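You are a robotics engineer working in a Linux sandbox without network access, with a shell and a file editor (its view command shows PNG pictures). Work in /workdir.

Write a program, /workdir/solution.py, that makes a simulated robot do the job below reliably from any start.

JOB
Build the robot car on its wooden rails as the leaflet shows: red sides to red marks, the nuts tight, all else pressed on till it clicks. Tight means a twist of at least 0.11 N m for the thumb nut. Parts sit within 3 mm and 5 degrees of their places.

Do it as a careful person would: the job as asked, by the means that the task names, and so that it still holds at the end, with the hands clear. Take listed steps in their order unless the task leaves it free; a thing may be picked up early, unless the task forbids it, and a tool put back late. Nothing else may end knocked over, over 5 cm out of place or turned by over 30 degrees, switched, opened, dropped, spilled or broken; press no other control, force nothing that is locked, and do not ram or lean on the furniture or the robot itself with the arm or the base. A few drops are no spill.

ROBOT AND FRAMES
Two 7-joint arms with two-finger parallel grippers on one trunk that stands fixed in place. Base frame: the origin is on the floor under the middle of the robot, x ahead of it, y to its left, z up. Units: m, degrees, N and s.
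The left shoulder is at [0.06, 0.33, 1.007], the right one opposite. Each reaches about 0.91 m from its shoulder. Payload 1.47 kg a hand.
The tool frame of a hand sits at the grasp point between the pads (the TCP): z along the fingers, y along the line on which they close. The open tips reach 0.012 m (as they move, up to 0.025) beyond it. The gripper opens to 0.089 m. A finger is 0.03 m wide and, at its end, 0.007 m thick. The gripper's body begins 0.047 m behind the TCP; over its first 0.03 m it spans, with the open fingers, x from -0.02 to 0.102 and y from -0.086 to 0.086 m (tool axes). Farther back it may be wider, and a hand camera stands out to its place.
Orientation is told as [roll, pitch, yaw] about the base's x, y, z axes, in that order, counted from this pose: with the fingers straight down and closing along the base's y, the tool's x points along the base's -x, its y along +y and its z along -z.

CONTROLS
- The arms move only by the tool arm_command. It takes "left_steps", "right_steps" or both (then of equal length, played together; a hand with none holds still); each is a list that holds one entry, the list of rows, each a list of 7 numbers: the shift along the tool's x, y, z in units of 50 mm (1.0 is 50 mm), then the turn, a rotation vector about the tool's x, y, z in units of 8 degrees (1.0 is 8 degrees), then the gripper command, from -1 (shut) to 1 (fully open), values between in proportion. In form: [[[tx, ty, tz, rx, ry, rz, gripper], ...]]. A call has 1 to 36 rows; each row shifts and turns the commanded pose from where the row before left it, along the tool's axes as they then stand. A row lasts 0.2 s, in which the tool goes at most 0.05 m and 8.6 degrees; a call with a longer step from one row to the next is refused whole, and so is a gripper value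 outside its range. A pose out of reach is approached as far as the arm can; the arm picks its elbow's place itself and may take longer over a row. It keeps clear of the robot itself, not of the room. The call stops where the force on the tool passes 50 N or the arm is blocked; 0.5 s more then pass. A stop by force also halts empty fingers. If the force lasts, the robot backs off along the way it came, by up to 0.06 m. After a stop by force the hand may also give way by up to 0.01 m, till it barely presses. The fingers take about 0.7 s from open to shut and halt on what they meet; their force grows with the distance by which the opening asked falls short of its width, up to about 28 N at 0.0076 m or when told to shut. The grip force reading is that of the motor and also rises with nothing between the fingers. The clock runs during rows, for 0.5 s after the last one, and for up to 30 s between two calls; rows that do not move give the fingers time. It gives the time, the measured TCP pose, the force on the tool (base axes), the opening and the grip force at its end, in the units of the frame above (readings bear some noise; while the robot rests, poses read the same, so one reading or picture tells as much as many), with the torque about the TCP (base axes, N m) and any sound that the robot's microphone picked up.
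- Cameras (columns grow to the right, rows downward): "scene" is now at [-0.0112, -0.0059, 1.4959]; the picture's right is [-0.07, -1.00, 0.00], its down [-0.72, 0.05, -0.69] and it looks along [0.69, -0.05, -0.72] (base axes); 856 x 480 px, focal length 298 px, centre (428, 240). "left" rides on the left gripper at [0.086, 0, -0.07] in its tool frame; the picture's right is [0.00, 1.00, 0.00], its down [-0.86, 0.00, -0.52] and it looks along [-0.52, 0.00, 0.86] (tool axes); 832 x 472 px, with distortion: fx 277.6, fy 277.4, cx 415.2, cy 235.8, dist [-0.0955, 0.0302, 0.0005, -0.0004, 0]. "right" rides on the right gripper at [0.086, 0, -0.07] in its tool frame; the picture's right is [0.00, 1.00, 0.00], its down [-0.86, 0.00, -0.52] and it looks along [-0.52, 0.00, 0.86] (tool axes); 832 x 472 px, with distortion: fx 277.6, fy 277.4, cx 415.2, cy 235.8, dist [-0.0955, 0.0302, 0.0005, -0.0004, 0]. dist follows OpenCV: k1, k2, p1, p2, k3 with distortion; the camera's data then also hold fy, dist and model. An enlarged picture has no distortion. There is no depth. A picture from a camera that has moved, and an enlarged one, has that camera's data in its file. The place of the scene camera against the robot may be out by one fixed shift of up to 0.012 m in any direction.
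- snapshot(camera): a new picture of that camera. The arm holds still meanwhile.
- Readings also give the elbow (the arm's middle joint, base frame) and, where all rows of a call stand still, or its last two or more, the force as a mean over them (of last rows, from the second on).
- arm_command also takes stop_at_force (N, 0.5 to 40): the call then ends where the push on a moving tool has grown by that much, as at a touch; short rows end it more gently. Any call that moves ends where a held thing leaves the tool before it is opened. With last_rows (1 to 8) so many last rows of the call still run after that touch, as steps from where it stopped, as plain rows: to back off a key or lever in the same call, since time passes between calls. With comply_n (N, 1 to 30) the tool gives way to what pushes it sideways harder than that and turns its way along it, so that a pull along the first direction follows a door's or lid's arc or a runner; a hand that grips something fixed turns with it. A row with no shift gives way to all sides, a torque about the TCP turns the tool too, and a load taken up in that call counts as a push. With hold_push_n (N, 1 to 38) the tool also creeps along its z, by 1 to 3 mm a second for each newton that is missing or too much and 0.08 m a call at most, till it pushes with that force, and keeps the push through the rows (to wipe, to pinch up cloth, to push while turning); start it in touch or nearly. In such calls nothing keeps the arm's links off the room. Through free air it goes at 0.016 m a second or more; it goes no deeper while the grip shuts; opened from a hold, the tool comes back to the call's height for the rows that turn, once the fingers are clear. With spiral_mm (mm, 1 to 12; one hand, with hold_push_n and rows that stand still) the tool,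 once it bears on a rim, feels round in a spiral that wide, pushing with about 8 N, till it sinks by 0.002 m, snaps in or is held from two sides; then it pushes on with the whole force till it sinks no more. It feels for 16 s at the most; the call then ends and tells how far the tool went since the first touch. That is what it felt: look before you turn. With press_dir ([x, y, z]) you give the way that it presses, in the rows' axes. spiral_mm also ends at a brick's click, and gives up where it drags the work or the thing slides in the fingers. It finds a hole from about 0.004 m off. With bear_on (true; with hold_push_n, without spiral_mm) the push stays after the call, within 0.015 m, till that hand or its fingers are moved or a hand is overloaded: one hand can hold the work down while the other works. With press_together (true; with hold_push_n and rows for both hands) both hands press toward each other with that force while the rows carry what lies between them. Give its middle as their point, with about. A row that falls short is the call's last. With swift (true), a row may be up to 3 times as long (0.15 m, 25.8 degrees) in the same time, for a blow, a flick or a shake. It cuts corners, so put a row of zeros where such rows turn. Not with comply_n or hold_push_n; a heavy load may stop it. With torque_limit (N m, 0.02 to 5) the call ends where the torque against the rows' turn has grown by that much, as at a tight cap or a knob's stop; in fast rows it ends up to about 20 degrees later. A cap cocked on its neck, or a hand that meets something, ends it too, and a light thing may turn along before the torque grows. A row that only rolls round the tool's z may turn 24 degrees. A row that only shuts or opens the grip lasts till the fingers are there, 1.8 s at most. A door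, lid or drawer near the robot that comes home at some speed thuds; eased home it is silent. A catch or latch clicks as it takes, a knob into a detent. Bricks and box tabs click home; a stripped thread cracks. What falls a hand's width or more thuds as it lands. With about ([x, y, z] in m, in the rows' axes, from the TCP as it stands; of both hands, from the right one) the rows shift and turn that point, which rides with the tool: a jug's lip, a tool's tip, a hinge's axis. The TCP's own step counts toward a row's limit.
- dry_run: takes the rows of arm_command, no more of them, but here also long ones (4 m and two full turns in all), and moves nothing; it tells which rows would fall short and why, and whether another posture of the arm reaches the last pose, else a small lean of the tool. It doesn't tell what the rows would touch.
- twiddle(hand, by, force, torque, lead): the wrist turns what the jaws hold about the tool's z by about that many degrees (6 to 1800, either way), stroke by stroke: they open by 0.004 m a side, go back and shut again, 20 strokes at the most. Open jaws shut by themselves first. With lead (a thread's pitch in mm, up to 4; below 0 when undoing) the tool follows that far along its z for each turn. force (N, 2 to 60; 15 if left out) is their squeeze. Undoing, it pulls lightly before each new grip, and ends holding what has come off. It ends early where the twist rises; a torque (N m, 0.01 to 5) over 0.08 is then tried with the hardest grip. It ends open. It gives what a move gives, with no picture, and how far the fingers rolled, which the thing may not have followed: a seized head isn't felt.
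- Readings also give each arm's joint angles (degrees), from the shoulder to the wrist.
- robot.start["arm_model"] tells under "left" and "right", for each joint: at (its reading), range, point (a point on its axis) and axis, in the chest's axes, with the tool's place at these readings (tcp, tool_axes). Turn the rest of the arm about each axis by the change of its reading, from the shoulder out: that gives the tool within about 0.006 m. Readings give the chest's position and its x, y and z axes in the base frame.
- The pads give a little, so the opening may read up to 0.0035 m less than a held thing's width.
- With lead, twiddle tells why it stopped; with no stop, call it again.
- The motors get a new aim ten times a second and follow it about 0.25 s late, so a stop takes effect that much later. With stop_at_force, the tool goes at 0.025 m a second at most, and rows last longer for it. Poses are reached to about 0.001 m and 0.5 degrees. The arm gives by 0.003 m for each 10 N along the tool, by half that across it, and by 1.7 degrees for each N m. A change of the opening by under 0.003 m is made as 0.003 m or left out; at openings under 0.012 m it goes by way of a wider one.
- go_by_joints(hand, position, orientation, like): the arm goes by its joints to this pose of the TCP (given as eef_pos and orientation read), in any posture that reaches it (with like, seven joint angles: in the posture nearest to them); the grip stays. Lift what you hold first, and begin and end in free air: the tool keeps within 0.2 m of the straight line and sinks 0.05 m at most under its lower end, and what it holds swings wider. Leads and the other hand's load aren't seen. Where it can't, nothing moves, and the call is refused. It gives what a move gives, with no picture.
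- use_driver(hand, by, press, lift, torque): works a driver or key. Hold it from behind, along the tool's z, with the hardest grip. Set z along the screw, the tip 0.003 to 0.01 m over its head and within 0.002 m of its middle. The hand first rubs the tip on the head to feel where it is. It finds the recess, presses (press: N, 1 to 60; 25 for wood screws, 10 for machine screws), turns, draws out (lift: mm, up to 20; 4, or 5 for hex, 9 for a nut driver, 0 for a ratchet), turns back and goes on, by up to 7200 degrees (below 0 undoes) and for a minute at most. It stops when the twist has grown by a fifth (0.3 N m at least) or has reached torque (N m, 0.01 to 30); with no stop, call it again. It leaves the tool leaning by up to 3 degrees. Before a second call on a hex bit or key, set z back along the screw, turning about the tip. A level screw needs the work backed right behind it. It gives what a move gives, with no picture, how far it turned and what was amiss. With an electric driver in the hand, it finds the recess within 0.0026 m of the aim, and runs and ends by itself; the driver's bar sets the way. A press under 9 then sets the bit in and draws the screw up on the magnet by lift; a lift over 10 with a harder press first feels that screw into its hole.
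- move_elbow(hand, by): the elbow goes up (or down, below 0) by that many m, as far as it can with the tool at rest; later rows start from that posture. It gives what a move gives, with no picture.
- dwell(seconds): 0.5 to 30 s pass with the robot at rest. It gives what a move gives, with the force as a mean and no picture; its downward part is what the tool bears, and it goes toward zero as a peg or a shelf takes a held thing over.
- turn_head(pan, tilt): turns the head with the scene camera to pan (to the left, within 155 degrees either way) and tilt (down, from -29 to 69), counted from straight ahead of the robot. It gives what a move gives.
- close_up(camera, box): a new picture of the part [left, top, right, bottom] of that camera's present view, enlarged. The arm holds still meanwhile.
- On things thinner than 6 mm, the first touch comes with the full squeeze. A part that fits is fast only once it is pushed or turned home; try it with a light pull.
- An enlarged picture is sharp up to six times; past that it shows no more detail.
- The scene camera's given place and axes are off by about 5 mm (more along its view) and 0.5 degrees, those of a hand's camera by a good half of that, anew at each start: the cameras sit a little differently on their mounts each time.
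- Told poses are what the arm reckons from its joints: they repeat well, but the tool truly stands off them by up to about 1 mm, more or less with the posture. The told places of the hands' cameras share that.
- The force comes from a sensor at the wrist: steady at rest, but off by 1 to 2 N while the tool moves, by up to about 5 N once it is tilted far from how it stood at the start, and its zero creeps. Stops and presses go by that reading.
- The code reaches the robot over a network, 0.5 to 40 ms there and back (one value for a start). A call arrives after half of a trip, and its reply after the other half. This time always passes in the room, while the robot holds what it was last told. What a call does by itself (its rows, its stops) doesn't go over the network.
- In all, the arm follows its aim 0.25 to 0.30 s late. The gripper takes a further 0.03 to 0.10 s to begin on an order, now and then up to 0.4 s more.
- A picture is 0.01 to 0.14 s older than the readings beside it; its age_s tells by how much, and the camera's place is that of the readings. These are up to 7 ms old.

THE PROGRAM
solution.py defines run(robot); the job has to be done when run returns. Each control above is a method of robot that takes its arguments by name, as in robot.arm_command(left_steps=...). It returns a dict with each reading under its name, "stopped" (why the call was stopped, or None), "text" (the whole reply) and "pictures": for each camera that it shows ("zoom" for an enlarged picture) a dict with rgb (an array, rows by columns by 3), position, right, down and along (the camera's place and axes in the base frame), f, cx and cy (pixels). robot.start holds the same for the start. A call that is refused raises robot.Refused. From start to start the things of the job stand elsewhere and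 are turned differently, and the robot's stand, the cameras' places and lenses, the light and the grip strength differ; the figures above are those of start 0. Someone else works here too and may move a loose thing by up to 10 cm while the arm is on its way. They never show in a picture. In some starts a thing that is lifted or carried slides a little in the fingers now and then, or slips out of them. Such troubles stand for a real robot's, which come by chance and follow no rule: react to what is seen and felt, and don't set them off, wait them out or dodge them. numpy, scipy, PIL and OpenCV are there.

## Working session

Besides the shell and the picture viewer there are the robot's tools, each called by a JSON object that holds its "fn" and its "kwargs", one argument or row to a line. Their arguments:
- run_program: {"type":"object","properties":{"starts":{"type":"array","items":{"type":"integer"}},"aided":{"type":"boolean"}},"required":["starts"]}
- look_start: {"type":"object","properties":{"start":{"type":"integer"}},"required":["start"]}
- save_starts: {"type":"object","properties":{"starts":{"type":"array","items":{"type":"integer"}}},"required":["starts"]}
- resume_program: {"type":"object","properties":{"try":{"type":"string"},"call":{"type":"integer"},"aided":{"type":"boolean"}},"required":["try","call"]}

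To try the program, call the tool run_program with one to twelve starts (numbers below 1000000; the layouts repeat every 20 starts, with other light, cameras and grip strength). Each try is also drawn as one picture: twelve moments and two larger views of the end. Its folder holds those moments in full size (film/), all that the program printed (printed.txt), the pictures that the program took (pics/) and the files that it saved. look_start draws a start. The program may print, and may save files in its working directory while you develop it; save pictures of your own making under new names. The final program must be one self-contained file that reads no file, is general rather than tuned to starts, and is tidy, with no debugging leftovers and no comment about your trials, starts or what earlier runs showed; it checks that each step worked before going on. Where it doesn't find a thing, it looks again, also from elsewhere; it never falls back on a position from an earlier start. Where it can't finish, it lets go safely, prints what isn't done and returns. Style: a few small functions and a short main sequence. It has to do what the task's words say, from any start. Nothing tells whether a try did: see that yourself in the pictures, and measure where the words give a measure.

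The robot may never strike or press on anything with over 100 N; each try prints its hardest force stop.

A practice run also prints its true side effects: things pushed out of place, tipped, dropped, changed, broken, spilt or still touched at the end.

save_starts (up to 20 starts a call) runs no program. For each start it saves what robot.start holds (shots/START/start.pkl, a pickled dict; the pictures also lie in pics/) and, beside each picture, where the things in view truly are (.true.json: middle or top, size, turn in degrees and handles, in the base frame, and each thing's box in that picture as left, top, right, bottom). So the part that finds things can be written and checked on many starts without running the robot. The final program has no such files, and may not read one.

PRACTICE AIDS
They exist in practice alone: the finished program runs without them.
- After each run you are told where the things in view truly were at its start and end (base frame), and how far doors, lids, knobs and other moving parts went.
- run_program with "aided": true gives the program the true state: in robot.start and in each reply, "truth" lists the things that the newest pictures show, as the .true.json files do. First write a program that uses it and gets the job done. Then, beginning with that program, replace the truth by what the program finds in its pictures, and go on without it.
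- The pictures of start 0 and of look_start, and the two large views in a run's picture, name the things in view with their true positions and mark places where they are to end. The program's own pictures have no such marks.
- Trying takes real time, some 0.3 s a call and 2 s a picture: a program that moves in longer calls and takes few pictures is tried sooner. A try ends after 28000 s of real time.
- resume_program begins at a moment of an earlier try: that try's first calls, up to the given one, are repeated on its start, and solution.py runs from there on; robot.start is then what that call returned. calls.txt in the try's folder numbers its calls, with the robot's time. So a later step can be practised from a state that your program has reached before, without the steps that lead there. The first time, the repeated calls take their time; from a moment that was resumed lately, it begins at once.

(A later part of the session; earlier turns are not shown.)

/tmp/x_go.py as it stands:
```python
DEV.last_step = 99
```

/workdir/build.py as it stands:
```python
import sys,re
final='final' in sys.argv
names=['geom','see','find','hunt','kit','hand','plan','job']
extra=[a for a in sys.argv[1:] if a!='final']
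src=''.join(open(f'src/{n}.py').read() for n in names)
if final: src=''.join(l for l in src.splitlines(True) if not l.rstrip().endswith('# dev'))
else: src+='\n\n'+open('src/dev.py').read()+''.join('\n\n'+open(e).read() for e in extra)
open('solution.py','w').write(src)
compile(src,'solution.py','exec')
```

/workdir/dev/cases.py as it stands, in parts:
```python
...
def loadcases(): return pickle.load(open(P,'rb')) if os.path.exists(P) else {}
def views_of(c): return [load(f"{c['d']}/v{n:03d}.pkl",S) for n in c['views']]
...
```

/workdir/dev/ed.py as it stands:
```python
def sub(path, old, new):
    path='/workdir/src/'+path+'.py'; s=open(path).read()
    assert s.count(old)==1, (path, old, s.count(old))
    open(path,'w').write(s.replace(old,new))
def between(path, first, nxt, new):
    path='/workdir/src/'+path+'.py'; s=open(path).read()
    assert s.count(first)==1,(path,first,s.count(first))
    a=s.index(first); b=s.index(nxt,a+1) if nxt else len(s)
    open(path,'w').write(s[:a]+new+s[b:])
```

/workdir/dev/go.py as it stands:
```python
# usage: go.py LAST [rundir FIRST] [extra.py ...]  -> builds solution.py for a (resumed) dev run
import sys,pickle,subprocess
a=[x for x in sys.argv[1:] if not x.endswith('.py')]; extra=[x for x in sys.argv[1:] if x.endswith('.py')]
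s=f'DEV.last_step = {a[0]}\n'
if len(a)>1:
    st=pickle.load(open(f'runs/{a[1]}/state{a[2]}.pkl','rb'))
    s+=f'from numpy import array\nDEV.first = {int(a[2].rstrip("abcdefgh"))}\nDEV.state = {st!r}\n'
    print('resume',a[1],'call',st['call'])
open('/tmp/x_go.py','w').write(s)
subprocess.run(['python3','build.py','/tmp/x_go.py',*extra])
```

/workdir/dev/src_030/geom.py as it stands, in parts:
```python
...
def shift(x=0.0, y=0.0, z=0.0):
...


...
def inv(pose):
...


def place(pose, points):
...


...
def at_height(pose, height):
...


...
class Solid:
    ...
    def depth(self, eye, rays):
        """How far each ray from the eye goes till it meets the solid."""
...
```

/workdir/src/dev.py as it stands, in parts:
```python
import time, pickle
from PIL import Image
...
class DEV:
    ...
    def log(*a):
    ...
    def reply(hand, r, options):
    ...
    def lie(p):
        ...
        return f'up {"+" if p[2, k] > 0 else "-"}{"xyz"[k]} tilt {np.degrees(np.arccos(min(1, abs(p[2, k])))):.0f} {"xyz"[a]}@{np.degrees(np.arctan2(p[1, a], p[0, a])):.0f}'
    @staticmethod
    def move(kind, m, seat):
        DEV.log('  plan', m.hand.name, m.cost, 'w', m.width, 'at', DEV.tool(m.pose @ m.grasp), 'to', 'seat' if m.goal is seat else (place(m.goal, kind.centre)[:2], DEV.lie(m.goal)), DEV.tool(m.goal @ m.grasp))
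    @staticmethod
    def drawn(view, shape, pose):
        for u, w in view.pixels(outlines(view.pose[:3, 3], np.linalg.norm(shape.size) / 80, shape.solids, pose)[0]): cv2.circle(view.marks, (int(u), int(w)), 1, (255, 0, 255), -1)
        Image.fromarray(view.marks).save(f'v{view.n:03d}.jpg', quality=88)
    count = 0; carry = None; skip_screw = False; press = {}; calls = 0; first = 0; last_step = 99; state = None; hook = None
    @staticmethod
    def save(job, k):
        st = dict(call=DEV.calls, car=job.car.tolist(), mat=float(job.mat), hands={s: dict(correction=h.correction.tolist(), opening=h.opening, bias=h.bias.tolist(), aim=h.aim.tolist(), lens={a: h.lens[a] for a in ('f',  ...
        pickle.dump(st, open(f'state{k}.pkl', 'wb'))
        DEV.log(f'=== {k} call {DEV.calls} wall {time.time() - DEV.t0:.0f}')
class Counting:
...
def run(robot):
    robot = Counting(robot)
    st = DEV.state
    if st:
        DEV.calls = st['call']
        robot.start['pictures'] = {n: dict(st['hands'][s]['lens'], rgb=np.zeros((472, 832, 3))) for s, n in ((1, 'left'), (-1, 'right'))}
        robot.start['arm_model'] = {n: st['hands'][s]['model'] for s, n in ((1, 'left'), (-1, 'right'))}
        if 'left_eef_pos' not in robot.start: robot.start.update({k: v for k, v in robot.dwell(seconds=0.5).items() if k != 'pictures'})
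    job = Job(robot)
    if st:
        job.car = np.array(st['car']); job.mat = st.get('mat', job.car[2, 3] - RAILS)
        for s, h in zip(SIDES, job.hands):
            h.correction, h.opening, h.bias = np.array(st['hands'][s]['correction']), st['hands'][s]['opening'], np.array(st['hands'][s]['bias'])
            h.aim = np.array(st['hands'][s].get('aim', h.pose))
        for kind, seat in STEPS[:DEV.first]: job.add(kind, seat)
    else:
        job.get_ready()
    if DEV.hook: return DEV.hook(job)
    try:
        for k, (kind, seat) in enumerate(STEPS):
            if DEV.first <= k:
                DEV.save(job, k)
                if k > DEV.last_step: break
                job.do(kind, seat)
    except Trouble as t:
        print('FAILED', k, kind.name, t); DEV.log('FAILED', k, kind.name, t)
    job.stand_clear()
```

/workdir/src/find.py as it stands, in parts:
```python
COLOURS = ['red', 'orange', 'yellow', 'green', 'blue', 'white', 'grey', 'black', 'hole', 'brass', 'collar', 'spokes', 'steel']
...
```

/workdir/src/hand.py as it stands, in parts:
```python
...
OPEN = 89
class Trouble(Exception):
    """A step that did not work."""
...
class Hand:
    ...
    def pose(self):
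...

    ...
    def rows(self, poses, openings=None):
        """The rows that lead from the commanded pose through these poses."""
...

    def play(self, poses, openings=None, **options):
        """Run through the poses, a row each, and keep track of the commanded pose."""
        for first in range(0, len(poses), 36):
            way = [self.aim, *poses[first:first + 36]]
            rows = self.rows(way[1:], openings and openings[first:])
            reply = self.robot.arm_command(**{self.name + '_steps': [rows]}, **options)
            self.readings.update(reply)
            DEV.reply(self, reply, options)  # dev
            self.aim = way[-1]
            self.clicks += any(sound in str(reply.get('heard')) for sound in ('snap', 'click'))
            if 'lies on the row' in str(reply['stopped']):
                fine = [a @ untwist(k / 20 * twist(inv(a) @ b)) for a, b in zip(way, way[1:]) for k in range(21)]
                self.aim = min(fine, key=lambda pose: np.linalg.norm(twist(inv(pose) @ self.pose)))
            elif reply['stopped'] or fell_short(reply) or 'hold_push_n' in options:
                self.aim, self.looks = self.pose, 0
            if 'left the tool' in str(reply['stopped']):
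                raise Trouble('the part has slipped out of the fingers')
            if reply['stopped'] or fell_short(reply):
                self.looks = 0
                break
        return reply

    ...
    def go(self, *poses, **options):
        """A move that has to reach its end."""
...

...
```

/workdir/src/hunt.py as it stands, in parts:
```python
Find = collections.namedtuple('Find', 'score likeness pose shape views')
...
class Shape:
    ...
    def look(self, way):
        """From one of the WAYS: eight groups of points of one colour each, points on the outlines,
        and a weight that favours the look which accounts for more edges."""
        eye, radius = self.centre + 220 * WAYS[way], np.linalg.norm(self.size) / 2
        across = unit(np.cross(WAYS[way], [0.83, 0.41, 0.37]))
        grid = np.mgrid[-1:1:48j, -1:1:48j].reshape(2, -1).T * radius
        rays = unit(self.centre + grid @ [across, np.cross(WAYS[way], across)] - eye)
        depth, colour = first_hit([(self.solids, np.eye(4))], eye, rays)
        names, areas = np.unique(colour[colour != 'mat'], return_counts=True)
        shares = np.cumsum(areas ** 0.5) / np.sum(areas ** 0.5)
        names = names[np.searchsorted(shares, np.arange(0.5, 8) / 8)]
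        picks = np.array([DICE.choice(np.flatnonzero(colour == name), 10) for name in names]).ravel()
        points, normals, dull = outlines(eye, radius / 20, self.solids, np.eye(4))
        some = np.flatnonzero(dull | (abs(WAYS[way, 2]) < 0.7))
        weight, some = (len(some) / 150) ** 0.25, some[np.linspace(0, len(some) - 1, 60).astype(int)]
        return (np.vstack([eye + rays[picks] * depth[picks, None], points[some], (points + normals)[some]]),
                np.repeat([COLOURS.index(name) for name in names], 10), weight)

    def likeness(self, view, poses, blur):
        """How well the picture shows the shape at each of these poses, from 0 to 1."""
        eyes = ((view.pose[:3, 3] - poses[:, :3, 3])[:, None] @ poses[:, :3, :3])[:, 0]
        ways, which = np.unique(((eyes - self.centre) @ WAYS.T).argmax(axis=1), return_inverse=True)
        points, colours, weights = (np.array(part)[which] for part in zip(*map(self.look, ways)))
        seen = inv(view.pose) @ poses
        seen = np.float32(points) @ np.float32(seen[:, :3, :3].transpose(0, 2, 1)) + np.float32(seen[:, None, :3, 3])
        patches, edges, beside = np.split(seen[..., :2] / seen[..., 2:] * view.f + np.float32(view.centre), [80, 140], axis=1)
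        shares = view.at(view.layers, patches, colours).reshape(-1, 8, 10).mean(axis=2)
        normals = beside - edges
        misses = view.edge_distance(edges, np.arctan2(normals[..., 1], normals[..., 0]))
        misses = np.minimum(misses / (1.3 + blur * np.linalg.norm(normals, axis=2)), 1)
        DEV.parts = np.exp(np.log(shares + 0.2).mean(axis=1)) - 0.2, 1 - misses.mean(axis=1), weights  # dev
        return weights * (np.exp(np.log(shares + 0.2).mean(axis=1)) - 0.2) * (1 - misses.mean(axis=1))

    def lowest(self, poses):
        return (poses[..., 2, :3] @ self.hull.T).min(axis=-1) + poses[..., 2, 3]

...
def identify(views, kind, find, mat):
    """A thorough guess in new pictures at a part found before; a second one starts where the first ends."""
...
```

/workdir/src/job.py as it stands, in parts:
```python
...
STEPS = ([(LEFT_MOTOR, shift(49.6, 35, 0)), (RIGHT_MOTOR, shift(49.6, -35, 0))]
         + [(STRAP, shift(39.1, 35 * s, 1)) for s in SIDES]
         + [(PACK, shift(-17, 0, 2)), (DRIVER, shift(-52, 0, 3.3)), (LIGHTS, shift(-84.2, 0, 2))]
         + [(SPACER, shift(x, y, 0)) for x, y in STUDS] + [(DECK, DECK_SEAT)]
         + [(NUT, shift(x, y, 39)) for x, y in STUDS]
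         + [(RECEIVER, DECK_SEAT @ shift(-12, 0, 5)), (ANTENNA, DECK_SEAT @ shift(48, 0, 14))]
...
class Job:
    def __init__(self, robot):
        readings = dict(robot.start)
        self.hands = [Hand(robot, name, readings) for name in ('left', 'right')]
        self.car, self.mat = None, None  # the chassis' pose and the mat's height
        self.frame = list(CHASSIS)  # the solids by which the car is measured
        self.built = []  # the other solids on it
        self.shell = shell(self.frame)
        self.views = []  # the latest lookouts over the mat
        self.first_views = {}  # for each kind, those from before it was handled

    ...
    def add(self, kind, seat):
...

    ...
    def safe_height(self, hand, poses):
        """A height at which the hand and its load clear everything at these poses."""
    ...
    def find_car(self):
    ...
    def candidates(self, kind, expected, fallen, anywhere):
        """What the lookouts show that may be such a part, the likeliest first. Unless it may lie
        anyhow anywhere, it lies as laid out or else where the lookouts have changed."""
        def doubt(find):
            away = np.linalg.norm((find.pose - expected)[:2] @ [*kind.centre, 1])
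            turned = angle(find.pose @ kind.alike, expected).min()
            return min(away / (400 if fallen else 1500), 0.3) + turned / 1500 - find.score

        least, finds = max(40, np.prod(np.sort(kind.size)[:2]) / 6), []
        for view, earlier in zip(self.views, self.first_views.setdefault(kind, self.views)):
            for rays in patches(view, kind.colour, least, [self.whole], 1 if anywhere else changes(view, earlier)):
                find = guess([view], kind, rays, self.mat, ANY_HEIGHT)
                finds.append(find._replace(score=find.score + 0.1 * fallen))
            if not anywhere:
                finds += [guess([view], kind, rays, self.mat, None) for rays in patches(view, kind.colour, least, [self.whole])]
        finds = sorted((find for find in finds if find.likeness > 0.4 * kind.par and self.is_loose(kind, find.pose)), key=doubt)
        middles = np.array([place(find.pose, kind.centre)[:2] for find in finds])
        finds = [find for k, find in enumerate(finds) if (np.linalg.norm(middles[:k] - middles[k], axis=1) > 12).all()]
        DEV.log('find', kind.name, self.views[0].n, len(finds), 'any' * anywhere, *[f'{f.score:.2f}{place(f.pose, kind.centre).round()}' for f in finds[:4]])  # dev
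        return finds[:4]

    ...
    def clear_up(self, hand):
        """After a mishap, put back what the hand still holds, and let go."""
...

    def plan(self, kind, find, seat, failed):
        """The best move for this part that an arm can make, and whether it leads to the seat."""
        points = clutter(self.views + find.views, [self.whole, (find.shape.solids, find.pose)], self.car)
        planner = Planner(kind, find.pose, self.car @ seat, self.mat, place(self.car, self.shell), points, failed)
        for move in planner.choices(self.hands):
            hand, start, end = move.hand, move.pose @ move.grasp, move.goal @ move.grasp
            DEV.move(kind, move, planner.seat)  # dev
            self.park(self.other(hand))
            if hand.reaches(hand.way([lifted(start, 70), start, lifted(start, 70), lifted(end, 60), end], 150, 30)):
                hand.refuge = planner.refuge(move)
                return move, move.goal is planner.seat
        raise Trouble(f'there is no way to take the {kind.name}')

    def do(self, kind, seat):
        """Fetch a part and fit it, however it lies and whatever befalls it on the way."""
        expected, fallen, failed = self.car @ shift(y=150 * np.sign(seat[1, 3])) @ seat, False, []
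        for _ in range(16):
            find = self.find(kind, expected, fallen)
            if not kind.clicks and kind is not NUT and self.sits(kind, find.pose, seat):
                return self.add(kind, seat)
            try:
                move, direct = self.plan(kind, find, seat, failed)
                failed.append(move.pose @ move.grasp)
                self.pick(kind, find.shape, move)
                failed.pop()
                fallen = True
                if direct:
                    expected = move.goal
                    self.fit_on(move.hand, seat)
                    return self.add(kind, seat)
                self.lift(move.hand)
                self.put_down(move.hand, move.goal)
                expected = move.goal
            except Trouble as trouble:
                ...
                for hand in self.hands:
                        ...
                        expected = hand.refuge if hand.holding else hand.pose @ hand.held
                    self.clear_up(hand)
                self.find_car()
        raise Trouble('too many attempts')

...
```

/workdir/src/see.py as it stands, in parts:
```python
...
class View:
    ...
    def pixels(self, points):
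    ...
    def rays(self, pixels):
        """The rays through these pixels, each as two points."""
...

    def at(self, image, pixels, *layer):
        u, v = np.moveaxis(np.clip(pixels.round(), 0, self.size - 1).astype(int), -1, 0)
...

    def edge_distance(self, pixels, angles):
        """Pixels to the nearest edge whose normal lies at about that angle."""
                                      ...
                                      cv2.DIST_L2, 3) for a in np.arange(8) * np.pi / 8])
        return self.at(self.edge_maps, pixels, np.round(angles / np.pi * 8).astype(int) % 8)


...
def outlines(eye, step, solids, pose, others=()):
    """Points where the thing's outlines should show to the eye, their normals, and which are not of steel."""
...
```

```bash
cd /workdir; cat dev/bench.py; grep BAD /tmp/bench.txt; ls -la /tmp/*.txt | head -20
```

```text
import sys,os; os.environ['OMP_NUM_THREADS']=os.environ['OPENBLAS_NUM_THREADS']='1'; sys.path.insert(0,'/workdir/dev')
from cases import *
from multiprocessing import Pool
cv2.setNumThreads(1)
def err(kind,p,ref):
    pts=kind.hull[::max(1,len(kind.hull)//40)]
    al=kind.alike
    if len(al)>=24:
        ax=1 if kind.back[2]==0 else 2; fine=np.array([turn(*np.eye(3)[ax]*a) for a in range(0,15,3)]); al=(al[:,None]@fine).reshape(-1,4,4)
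    return min(np.linalg.norm(place(p@a,pts)-place(ref,pts),axis=1).max() for a in al)
def one(name):
    c=C[name]; kind=STEPS[c['k']][0]; views=views_of(c); t=time.time(); ref=c['ref']
    centre=place(ref,kind.centre); eye=np.array([680,-55+230*np.sign(centre[1]+55),1120.]); rng=np.random.default_rng()
    mid=centre+rng.normal(0,2,3)+unit(centre-eye)*rng.normal(0,10)
    import types; _,sc,p,sh,_=identify(views,kind,Find(0,0,shift(*mid-kind.centre),kind,[types.SimpleNamespace(pose=shift(*eye))]),c['mat']); DEV.guess1=''
    e=err(kind,p,ref)
    return f"{'BAD' if e>3 else '   '} {name:13s} {kind.name:13s} {sc:.2f} err {e:.1f} {DEV.guess1} {DEV.guess} {DEV.lie(p)} | {DEV.lie(ref)} t {time.time()-t:.0f}",e,sc
C=loadcases()
if __name__=='__main__':
    names=[n for n in C if not sys.argv[1:] or any(re.search(a,n+' '+STEPS[C[n]['k']][0].name) for a in sys.argv[1:])]
    names.sort(key=lambda n:C[n]['k'])
    with Pool(2) as P_: R=P_.map(one,names,chunksize=6)
    for l,e,sc in R:
        if e>2 or sc<.68 or len(R)<10: print(l)
    print(len(R),'bad',sum(e>3 for _,e,_ in R))
BAD 25_15:3       strap         0.71 err 27.7  [0.47, 0.77, 0.64] up -y tilt 0 z@93 | up -y tilt 0 z@-87 t 13
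BAD 25_11:5       motor driver  0.82 err 3.3  [0.36, 0.34, 0.82] up +z tilt 16 x@1 | up +z tilt 12 x@1 t 21
BAD 25_16:6       headlight bar 0.71 err 6.6  [0.37, 0.77, 0.7] up -x tilt 0 z@-4 | up -x tilt 6 z@-4 t 16
BAD 25_11:8       spacer        0.65 err 49.1  [0.71, 0.71, 0.63] up -z tilt 0 x@-45 | up -x tilt 1 z@-104 t 16
BAD 25_8:8        spacer        0.60 err 6.0  [0.47, 0.46, 0.6] up -z tilt 9 x@171 | up +z tilt 0 x@0 t 14
-rw-r--r-- 1 agent agent  2484 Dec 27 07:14 /tmp/bench.txt
-rw-r--r-- 1 agent agent  2136 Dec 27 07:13 /tmp/graph.txt
-rw-r--r-- 1 agent agent  5790 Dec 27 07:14 /tmp/load.txt
-rw-r--r-- 1 agent agent 16709 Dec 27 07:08 /tmp/t_drops.txt
```

```bash
cd /workdir; cat dev/cases.py; cat > /tmp/t2.py <<'E'
import sys; sys.path.insert(0,'/workdir/dev')
from cases import *
from PIL import Image
import types
C=loadcases(); rows=[]
for name in sys.argv[1:]:
    c=C[name]; kind=STEPS[c['k']][0]; views=views_of(c); ref=c['ref']
    centre=place(ref,kind.centre); eye=np.array([680,-55+230*np.sign(centre[1]+55),1120.])
    f=identify(views,kind,Find(0,0,shift(*centre-kind.centre),kind,[types.SimpleNamespace(pose=shift(*eye))]),c['mat'])
    print(name,f.likeness,DEV.guess,DEV.lie(f.pose),[round(float(np.mean([kind.likeness(v,p[None],0.75) for v in views])),2) for p in (ref,f.pose)])
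    row=[]
    for v in views:
        im=v.rgb.copy()
        for p,col in (ref,(0,255,0)),(f.pose,(255,0,255)):
            for u,w in v.pixels(outlines(v.pose[:3,3],np.linalg.norm(kind.size)/40,kind.solids,p)[0]): cv2.circle(im,(int(u),int(w)),2,col,-1)
        row.append(cv2.resize(im,(640,364)))
    rows.append(np.hstack(row))
Image.fromarray(np.vstack(rows)).save('/tmp/a.png')
E
python3 /tmp/t2.py 25_15:3 25_11:8 25_8:8
```

```text
# builds dev/cases.pkl: name -> dict(d, views, kind step, centre, mat, ref)
import sys,re,os; sys.path.insert(0,'/workdir/dev')
from t_hunt import *
P='/workdir/dev/cases.pkl'
def loadcases(): return pickle.load(open(P,'rb')) if os.path.exists(P) else {}
def views_of(c): return [load(f"{c['d']}/v{n:03d}.pkl",S) for n in c['views']]
def heavy(c,tries=3):
    kind=STEPS[c['k']][0]; views=views_of(c); best=[]
    rays=np.array([(views[0].pose[:3,3],c['centre']+m) for m in DICE.normal(0,3,(200,3))])
    for turns in [chance_turns(4000) for _ in range(tries)]+[chance_turns(500,[l]) for l in LIES]:
        low=c['centre'][2]-kind.size.max()*.6, c['centre'][2]-kind.size.min()*.3
        best.append(kind.hunt(views,rays,turns,(max(c['mat']-2,low[0]),max(c['mat']+1,low[1])),[4,4,4,20,20,20]))
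    return max(best,key=lambda b:b[0])
if __name__=='__main__':
    C=loadcases()
    for f in sorted(glob.glob('/workdir/runs/025*/drop*.pkl')):
        r=pickle.load(open(f,'rb')); d=f.rsplit('/',1)[0]
        if len(r['close'])<2 or r['k']>15: continue
        C.setdefault('25_'+d.split('start')[1]+':'+str(r['k']),dict(d=d,views=r['close'],k=r['k'],centre=r['centre'],mat=r['car'][2,3]-33))
    for pre in sys.argv[1:]:
      for d in glob.glob(f'/workdir/runs/{pre}*'):
        for l in open(d+'/log.txt'):
            m=re.search(r'=== (\d+)',l)
            if m: k=int(m.group(1))
            m=re.search(r'inspect (\d+) \[.*?\] \[(.*?)\] (.*)',l)
            if m:
                n=int(m.group(1)); c=np.array(m.group(2).split(),float)
                if k==18 and n>182 and '029_start4' in d: continue
                C.setdefault(f"{d.split('/')[-1][1:3]}_{d.split('start')[1]}:{k}:{n}",dict(d=d,views=[n,n+1],k=k,centre=c,mat=751.))
    ims=[]
    for name,c in C.items():
        if 'ref' in c: continue
        kind=STEPS[c['k']][0]; sc,c['ref']=heavy(c); v=views_of(c)[0]; kind.likeness(v,c['ref'][None],.74)
        print(f"{name:14s} {kind.name:13s} {sc:.2f} col {DEV.parts[0][0]:.2f} edge {DEV.parts[1][0]:.2f} w {DEV.parts[2][0]:.2f}",DEV.lie(c['ref']),f"low {kind.lowest(c['ref'])-c['mat']:.0f}")
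        if name.startswith('25') or abs(c['ref'][2,2]-1)>.02: ims.append(draw(v,kind,c['ref'],f"{name} {sc:.2f} {DEV.lie(c['ref'])}"))
    pickle.dump(C,open(P,'wb'))
    if ims: mont(ims)
25_15:3 0.7165766382935512 [0.51, 0.78, 0.71] up -y tilt 0 z@-87 [0.7, 0.72]
25_11:8 0.6080956258067545 [0.69, 0.52, 0.51] up +z tilt 0 x@120 [0.43, 0.61]
25_8:8 0.5854669235922416 [0.47, 0.45, 0.59] up +z tilt 18 x@25 [0.49, 0.59]
```

View /tmp/a.png

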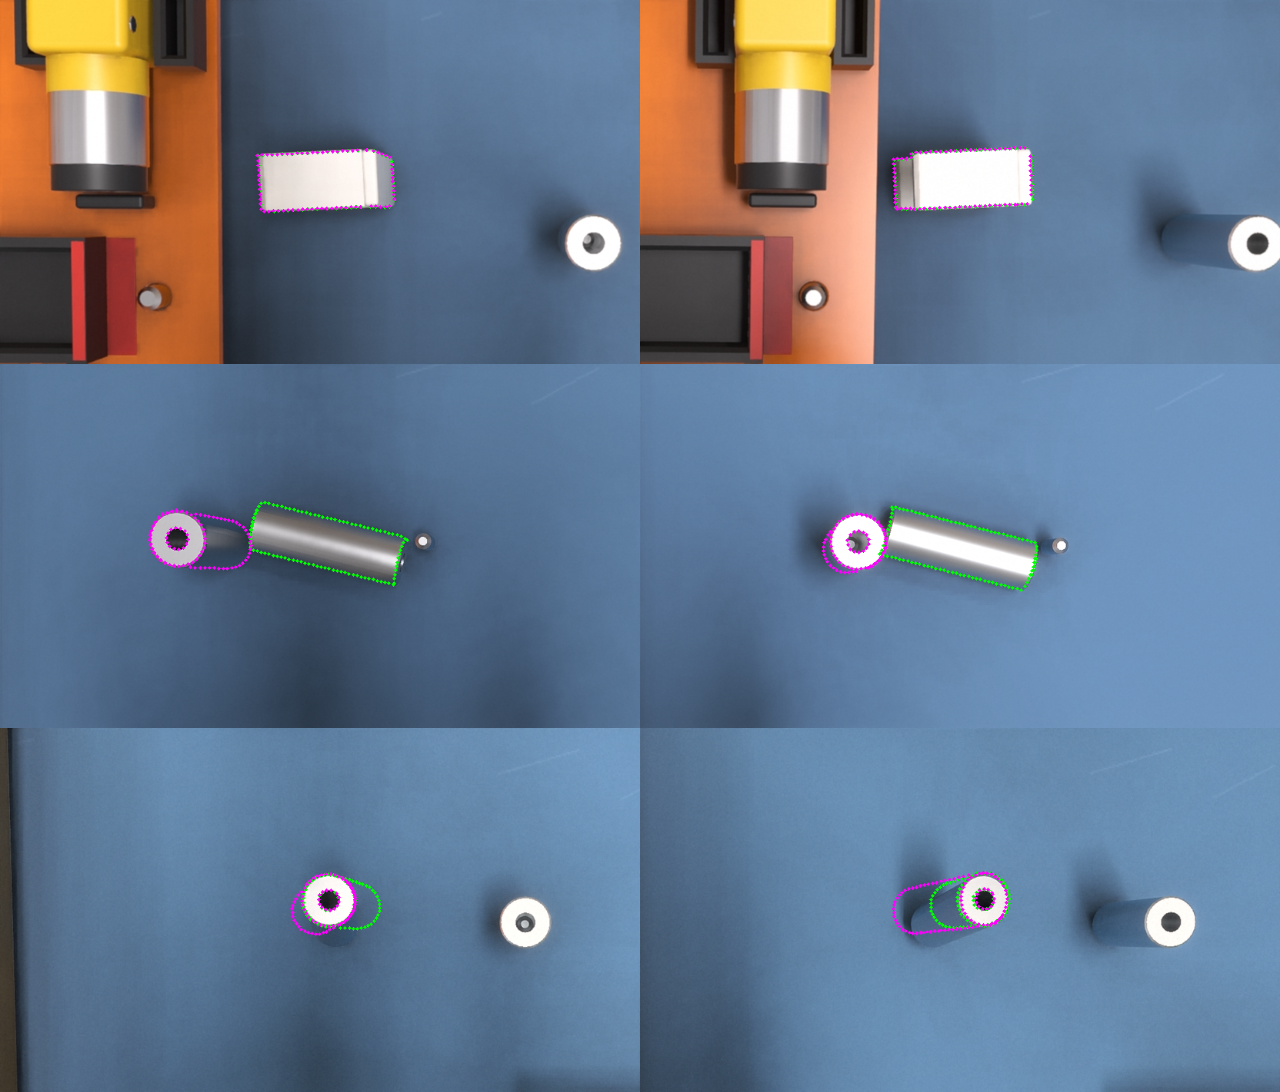

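```bash
cd /workdir; cat > /tmp/e.py <<'E'
import sys; sys.path.insert(0,'/workdir/dev')
from ed import *
sub('job',"self.first_views = {}  # for each kind, those from before it was handled","self.first_views = {}  # those from before the present kind of part was handled")
sub('job',"""        for view, earlier in zip(self.views, self.first_views.setdefault(kind, self.views)):
""","""        self.first_views = {kind: self.first_views.get(kind, self.views)}
        for view, earlier in zip(self.views, self.first_views[kind]):
""")
sub('hand',"""            if 'left the tool' in str(reply['stopped']):
""","""            if self.part and 'left the tool' in str(reply['stopped']):
""")
sub('job',"""    def plan(self, kind, find, seat, failed):""","""    def recover(self):
        \"\"\"Empty the hands, and look where the car is now.\"\"\"
        for _ in range(3):
            with contextlib.suppress(Trouble):
                for hand in self.hands:
                    self.clear_up(hand)
                return self.find_car()
        raise Trouble('the car is not to be seen')

    def plan(self, kind, find, seat, failed):""")
sub('job',"""                    self.clear_up(hand)
                self.find_car()
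        raise Trouble('too many attempts')""","""                self.recover()
        raise Trouble('too many attempts')""")
sub('job',"for _ in range(16):","for _ in range(16):\n            if _ >= DEV.attempts: break  # dev")
sub('dev',"count = 0; carry","attempts = 99; count = 0; carry")
sub('dev',"wall {time.time() - DEV.t0:.0f}')","wall {time.time() - DEV.t0:.0f} cpu {time.process_time():.0f} MB {resource.getrusage(0).ru_maxrss // 1024}')")
sub('dev',"import time, pickle","import time, pickle, resource")
sub('dev',"""    try:
        for k, (kind, seat) in enumerate(STEPS):
            if DEV.first <= k:
                DEV.save(job, k)
                if k > DEV.last_step: break
                job.do(kind, seat)
    except Trouble as t:
        print('FAILED', k, kind.name, t); DEV.log('FAILED', k, kind.name, t)
""","""    lost = set()
    for k, (kind, seat) in enumerate(STEPS):
        if DEV.first <= k:
            DEV.save(job, k); DEV.step = k
            if k > DEV.last_step: break
            if (11 in lost and k > 11) or (k > 17 and k - 18 in lost): continue
            try:
                job.do(kind, seat)
            except Trouble as t:
                print('FAILED', k, kind.name, t); DEV.log('FAILED', k, kind.name, t); lost.add(k)
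                if not DEV.carry: break
                job.recover()
    DEV.save(job, 20)
""")
E
python3 /tmp/e.py; cat > dev/x_drop.py <<'E'
DEV.skip_screw = True
DEV.attempts = 9
DEV.dropped = set()
DEV.drop_steps = getattr(DEV, 'drop_steps', range(20))
def carry(job, hand, above, near):
    import random
    if DEV.step in DEV.dropped or DEV.step not in DEV.drop_steps: return
    DEV.dropped.add(DEV.step)
    rnd = random.Random(int(1e3 * hand.lens['f']) + 1000 * DEV.step)
    height = job.safe_height(hand, [hand.aim, *hand.way([above], 25, 15)])
    ends = [at_height(end, max(height, end[2, 3])) for end in (hand.aim, above)]
    way = hand.way([*ends, above], 25) + [above] * 3
    hover = len(way)
    way += hand.way([above, near], 10)[len(hand.way([above], 10)):] + [near] * 2
    cut = rnd.randrange(1, len(way))
    way = (way + [near] * 2)[:cut + 2]
    width = hand.gap
    hand.play(way, [hand.opening] * cut + [min(width + 12, OPEN)] * 2)
    hand.opening = min(width + 12, OPEN)
    hand.play([hand.aim] * 3)
    DEV.log('DROP', hand.part.name, 'cut', cut, 'hover', hover, 'at', place(inv(job.car) @ hand.aim @ hand.held, hand.part.centre))
    raise Trouble('injected')
DEV.carry = carry
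E
python3 dev/go.py 99; grep -n "def do" -A34 src/job.py | tail -16
```

```text
444-                self.put_down(move.hand, move.goal)
445-                expected = move.goal
446-            except Trouble as trouble:
447-                DEV.log('TROUBLE', kind.name, trouble)  # dev
448-                for hand in self.hands:
449-                    if hand.part:
450-                        expected = hand.refuge if hand.holding else hand.pose @ hand.held
451-                self.recover()
452-        raise Trouble('too many attempts')
453-
454-    def stand_clear(self):
455-        for hand in self.hands:
456-            with contextlib.suppress(Trouble):
457-                self.clear_up(hand)
458-                self.park(hand)
459-
```

```bash
cd /workdir; cat > /tmp/e.py <<'E'
import sys; sys.path.insert(0,'/workdir/dev')
from ed import *
between('see',"    def at(self, image, pixels, *layer):","    def edge_distance",'''    def at(self, image, pixels, layer=0):
        width, height = map(int, self.size)
        u, v = np.int32(pixels[..., 0] + 0.5).clip(0, width - 1), np.int32(pixels[..., 1] + 0.5).clip(0, height - 1)
        return image.take((layer * height + v) * width + u)

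''')
sub('see',"np.round(angles / np.pi * 8).astype(int) % 8","np.int32(angles * 8 / np.pi + 8.5) & 7")
sub('hunt',"""        return (np.vstack([eye + rays[picks] * depth[picks, None], points[some], (points + normals)[some]]),
                np.repeat([COLOURS.index(name) for name in names], 10), weight)""","""        points = np.vstack([eye + rays[picks] * depth[picks, None], points[some], (points + normals)[some]])
        return np.float32([*points.T, np.ones(len(points))]), np.int32([COLOURS.index(name) for name in names]), weight""")
between('hunt',"        seen = inv(view.pose) @ poses\n","    def lowest",'''        seen = np.float32(inv(view.pose)[:3] @ poses) @ points
        pixels = seen[:, :2] * (float(view.f) / seen[:, 2:]) + np.float32(view.centre)[:, None]
        patches, edges, beside = np.split(pixels.swapaxes(1, 2), [80, 140], axis=1)
        shares = view.at(view.layers, patches.reshape(-1, 8, 10, 2), colours[..., None]) @ np.full(10, 0.1, np.float32)
        across, down = np.moveaxis(beside - edges, -1, 0)
        misses = view.edge_distance(edges, np.arctan2(down, across)) / (1.3 + float(blur) * np.sqrt(across ** 2 + down ** 2))
        return weights * (np.exp(np.log(shares + 0.2).mean(axis=1)) - 0.2) * (1 - np.minimum(misses, 1).mean(axis=1))

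''')
E
python3 /tmp/e.py; python3 dev/go.py 99; python3 /tmp/p.py | cut -c1-150 | head -16; cat > /tmp/p2.py <<'E'
import sys,os; sys.path.insert(0,'/workdir/dev')
import cProfile,pstats,t_graph
p=cProfile.Profile(); p.enable()
for a in [(12,2,30),(6,2,30),(7,2,30)]: print(t_graph.one(a))
p.disable(); pstats.Stats(p).sort_stats('cumtime').print_stats(22)
E
python3 /tmp/p2.py | cut -c1-150
```

```text
    25_16:1       right motor   0.52 err 2.2  [0.6, 0.59, 0.54] up +z tilt 0 x@-0 | up +z tilt 3 x@-1 t 3
    25_12:9       spacer        0.68 err 0.2  [0.73, 0.74, 0.65] up -z tilt 0 x@35 | up +z tilt 0 x@0 t 3
         209648 function calls (209640 primitive calls) in 6.245 seconds

   Ordered by: internal time
   List reduced from 216 to 12 due to restriction <12>

   ncalls  tottime  percall  cumtime  percall filename:lineno(function)
     1152    2.143    0.002    5.699    0.005 /workdir/solution.py:412(likeness)
     2308    0.894    0.000    0.894    0.000 {method 'take' of 'numpy.ndarray' objects}
     2304    0.450    0.000    1.538    0.001 /workdir/solution.py:233(at)
     1152    0.374    0.000    1.348    0.001 /workdir/solution.py:238(edge_distance)
       32    0.217    0.007    0.226    0.007 /workdir/solution.py:362(tint)
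     4608    0.216    0.000    0.330    0.000 /workdir/solution.py:416(<genexpr>)
      480    0.155    0.000    0.160    0.000 /workdir/solution.py:428(jiggled)
thumb nut     up +y tilt 0 z@-60     | 4.8 w18 45/-60/0>45/0/0 -x z@0 | 2.5 w18 -22/0/0>68/0/0 +z x@0 | 0.1 w18 32/-0/0>32/-0/0 seat t10
headlight bar up -x tilt 0 z@30      | 3.0 w76 -7/30/0>82/0/0 seat t12
spacer        up +y tilt 0 z@-60     | 2.7 w12 53/-60/-0>-38/30/0 +z x@30 | 0.1 w12 30/-0/0>30/-0/0 seat t8
         5642058 function calls (5632938 primitive calls) in 30.760 seconds

   Ordered by: cumulative time
   List reduced from 240 to 22 due to restriction <22>

   ncalls  tottime  percall  cumtime  percall filename:lineno(function)
        3    0.002    0.001   30.759   10.253 /workdir/dev/t_graph.py:8(one)
       12    0.024    0.002   30.616    2.551 /workdir/solution.py:975(choices)
        6    0.000    0.000   30.616    5.103 {built-in method builtins.next}
        8    0.117    0.015   16.221    2.028 /workdir/solution.py:925(prospects)
        3    0.543    0.181   10.868    3.623 /workdir/solution.py:801(pinches)
    23144    4.012    0.000    9.738    0.000 /workdir/solution.py:786(footholds)
        8    0.010    0.001    9.314    1.164 /workdir/solution.py:910(places)
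     2296    0.413    0.000    9.281    0.004 /workdir/solution.py:912(cost)
16127/7007    0.045    0.000    9.243    0.001 {built-in method builtins.sorted}
     9851    2.513    0.000    9.043    0.001 /workdir/solution.py:897(crowding)
     5512    1.036    0.000    7.061    0.001 /workdir/solution.py:842(strain)
   158327    5.922    0.000    5.922    0.000 {method 'reduce' of 'numpy.ufunc' objects}
    15451    1.255    0.000    5.659    0.000 /workdir/solution.py:820(hand_boxes)
     9851    1.260    0.000    5.372    0.001 /workdir/solution.py:836(hand_gaps)
     5600    0.556    0.000    4.675    0.001 /workdir/solution.py:830(hand_lowest)
       20    0.753    0.038    3.502    0.175 /workdir/solution.py:947(moves)
       24    0.366    0.015    3.374    0.141 /workdir/solution.py:939(<genexpr>)
    22112    0.042    0.000    2.993    0.000 {method 'max' of 'numpy.ndarray' objects}
```

```bash
cd /workdir; cat > dev/mix.py <<'E'
# usage: mix.py MODE MODE ... ; MODE = full | skip | drop:python-list ; each launched program takes the next mode
import sys,subprocess,shutil,os
shutil.rmtree('/tmp/modes',ignore_errors=True); os.makedirs('/tmp/modes'); os.chmod('/tmp/modes',0o777)
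s=f'''
def take_mode():
    import os
    for n, mode in enumerate({sys.argv[1:]!r}):
        try: os.close(os.open(f'/tmp/modes/{{n}}', os.O_CREAT | os.O_EXCL))
        except FileExistsError: continue
        except OSError: return {sys.argv[1:]!r}[os.getpid() % {len(sys.argv)-1}]
        return mode
    return 'skip'
plain_run = run
def run(robot):
    mode = take_mode(); DEV.log('MODE', mode); print(mode)
    DEV.skip_screw = mode != 'full'
    if mode.startswith('drop'): DEV.drop_steps = eval(mode[5:])
    else: DEV.carry = None; DEV.attempts = 99
    plain_run(robot)
'''
open('/tmp/x_mix.py','w').write(s)
subprocess.run(['python3','dev/go.py','99','dev/x_drop.py','/tmp/x_mix.py'])
E
python3 dev/mix.py full full full 'drop:range(0,20,2)' 'drop:range(1,20,2)' 'drop:range(0,20,2)' 'drop:range(1,20,2)'; df -h /workdir | tail -1; du -sh runs
```

```text
/dev/vda        252G  7.7G   74G  10% /
6.1G	runs
```

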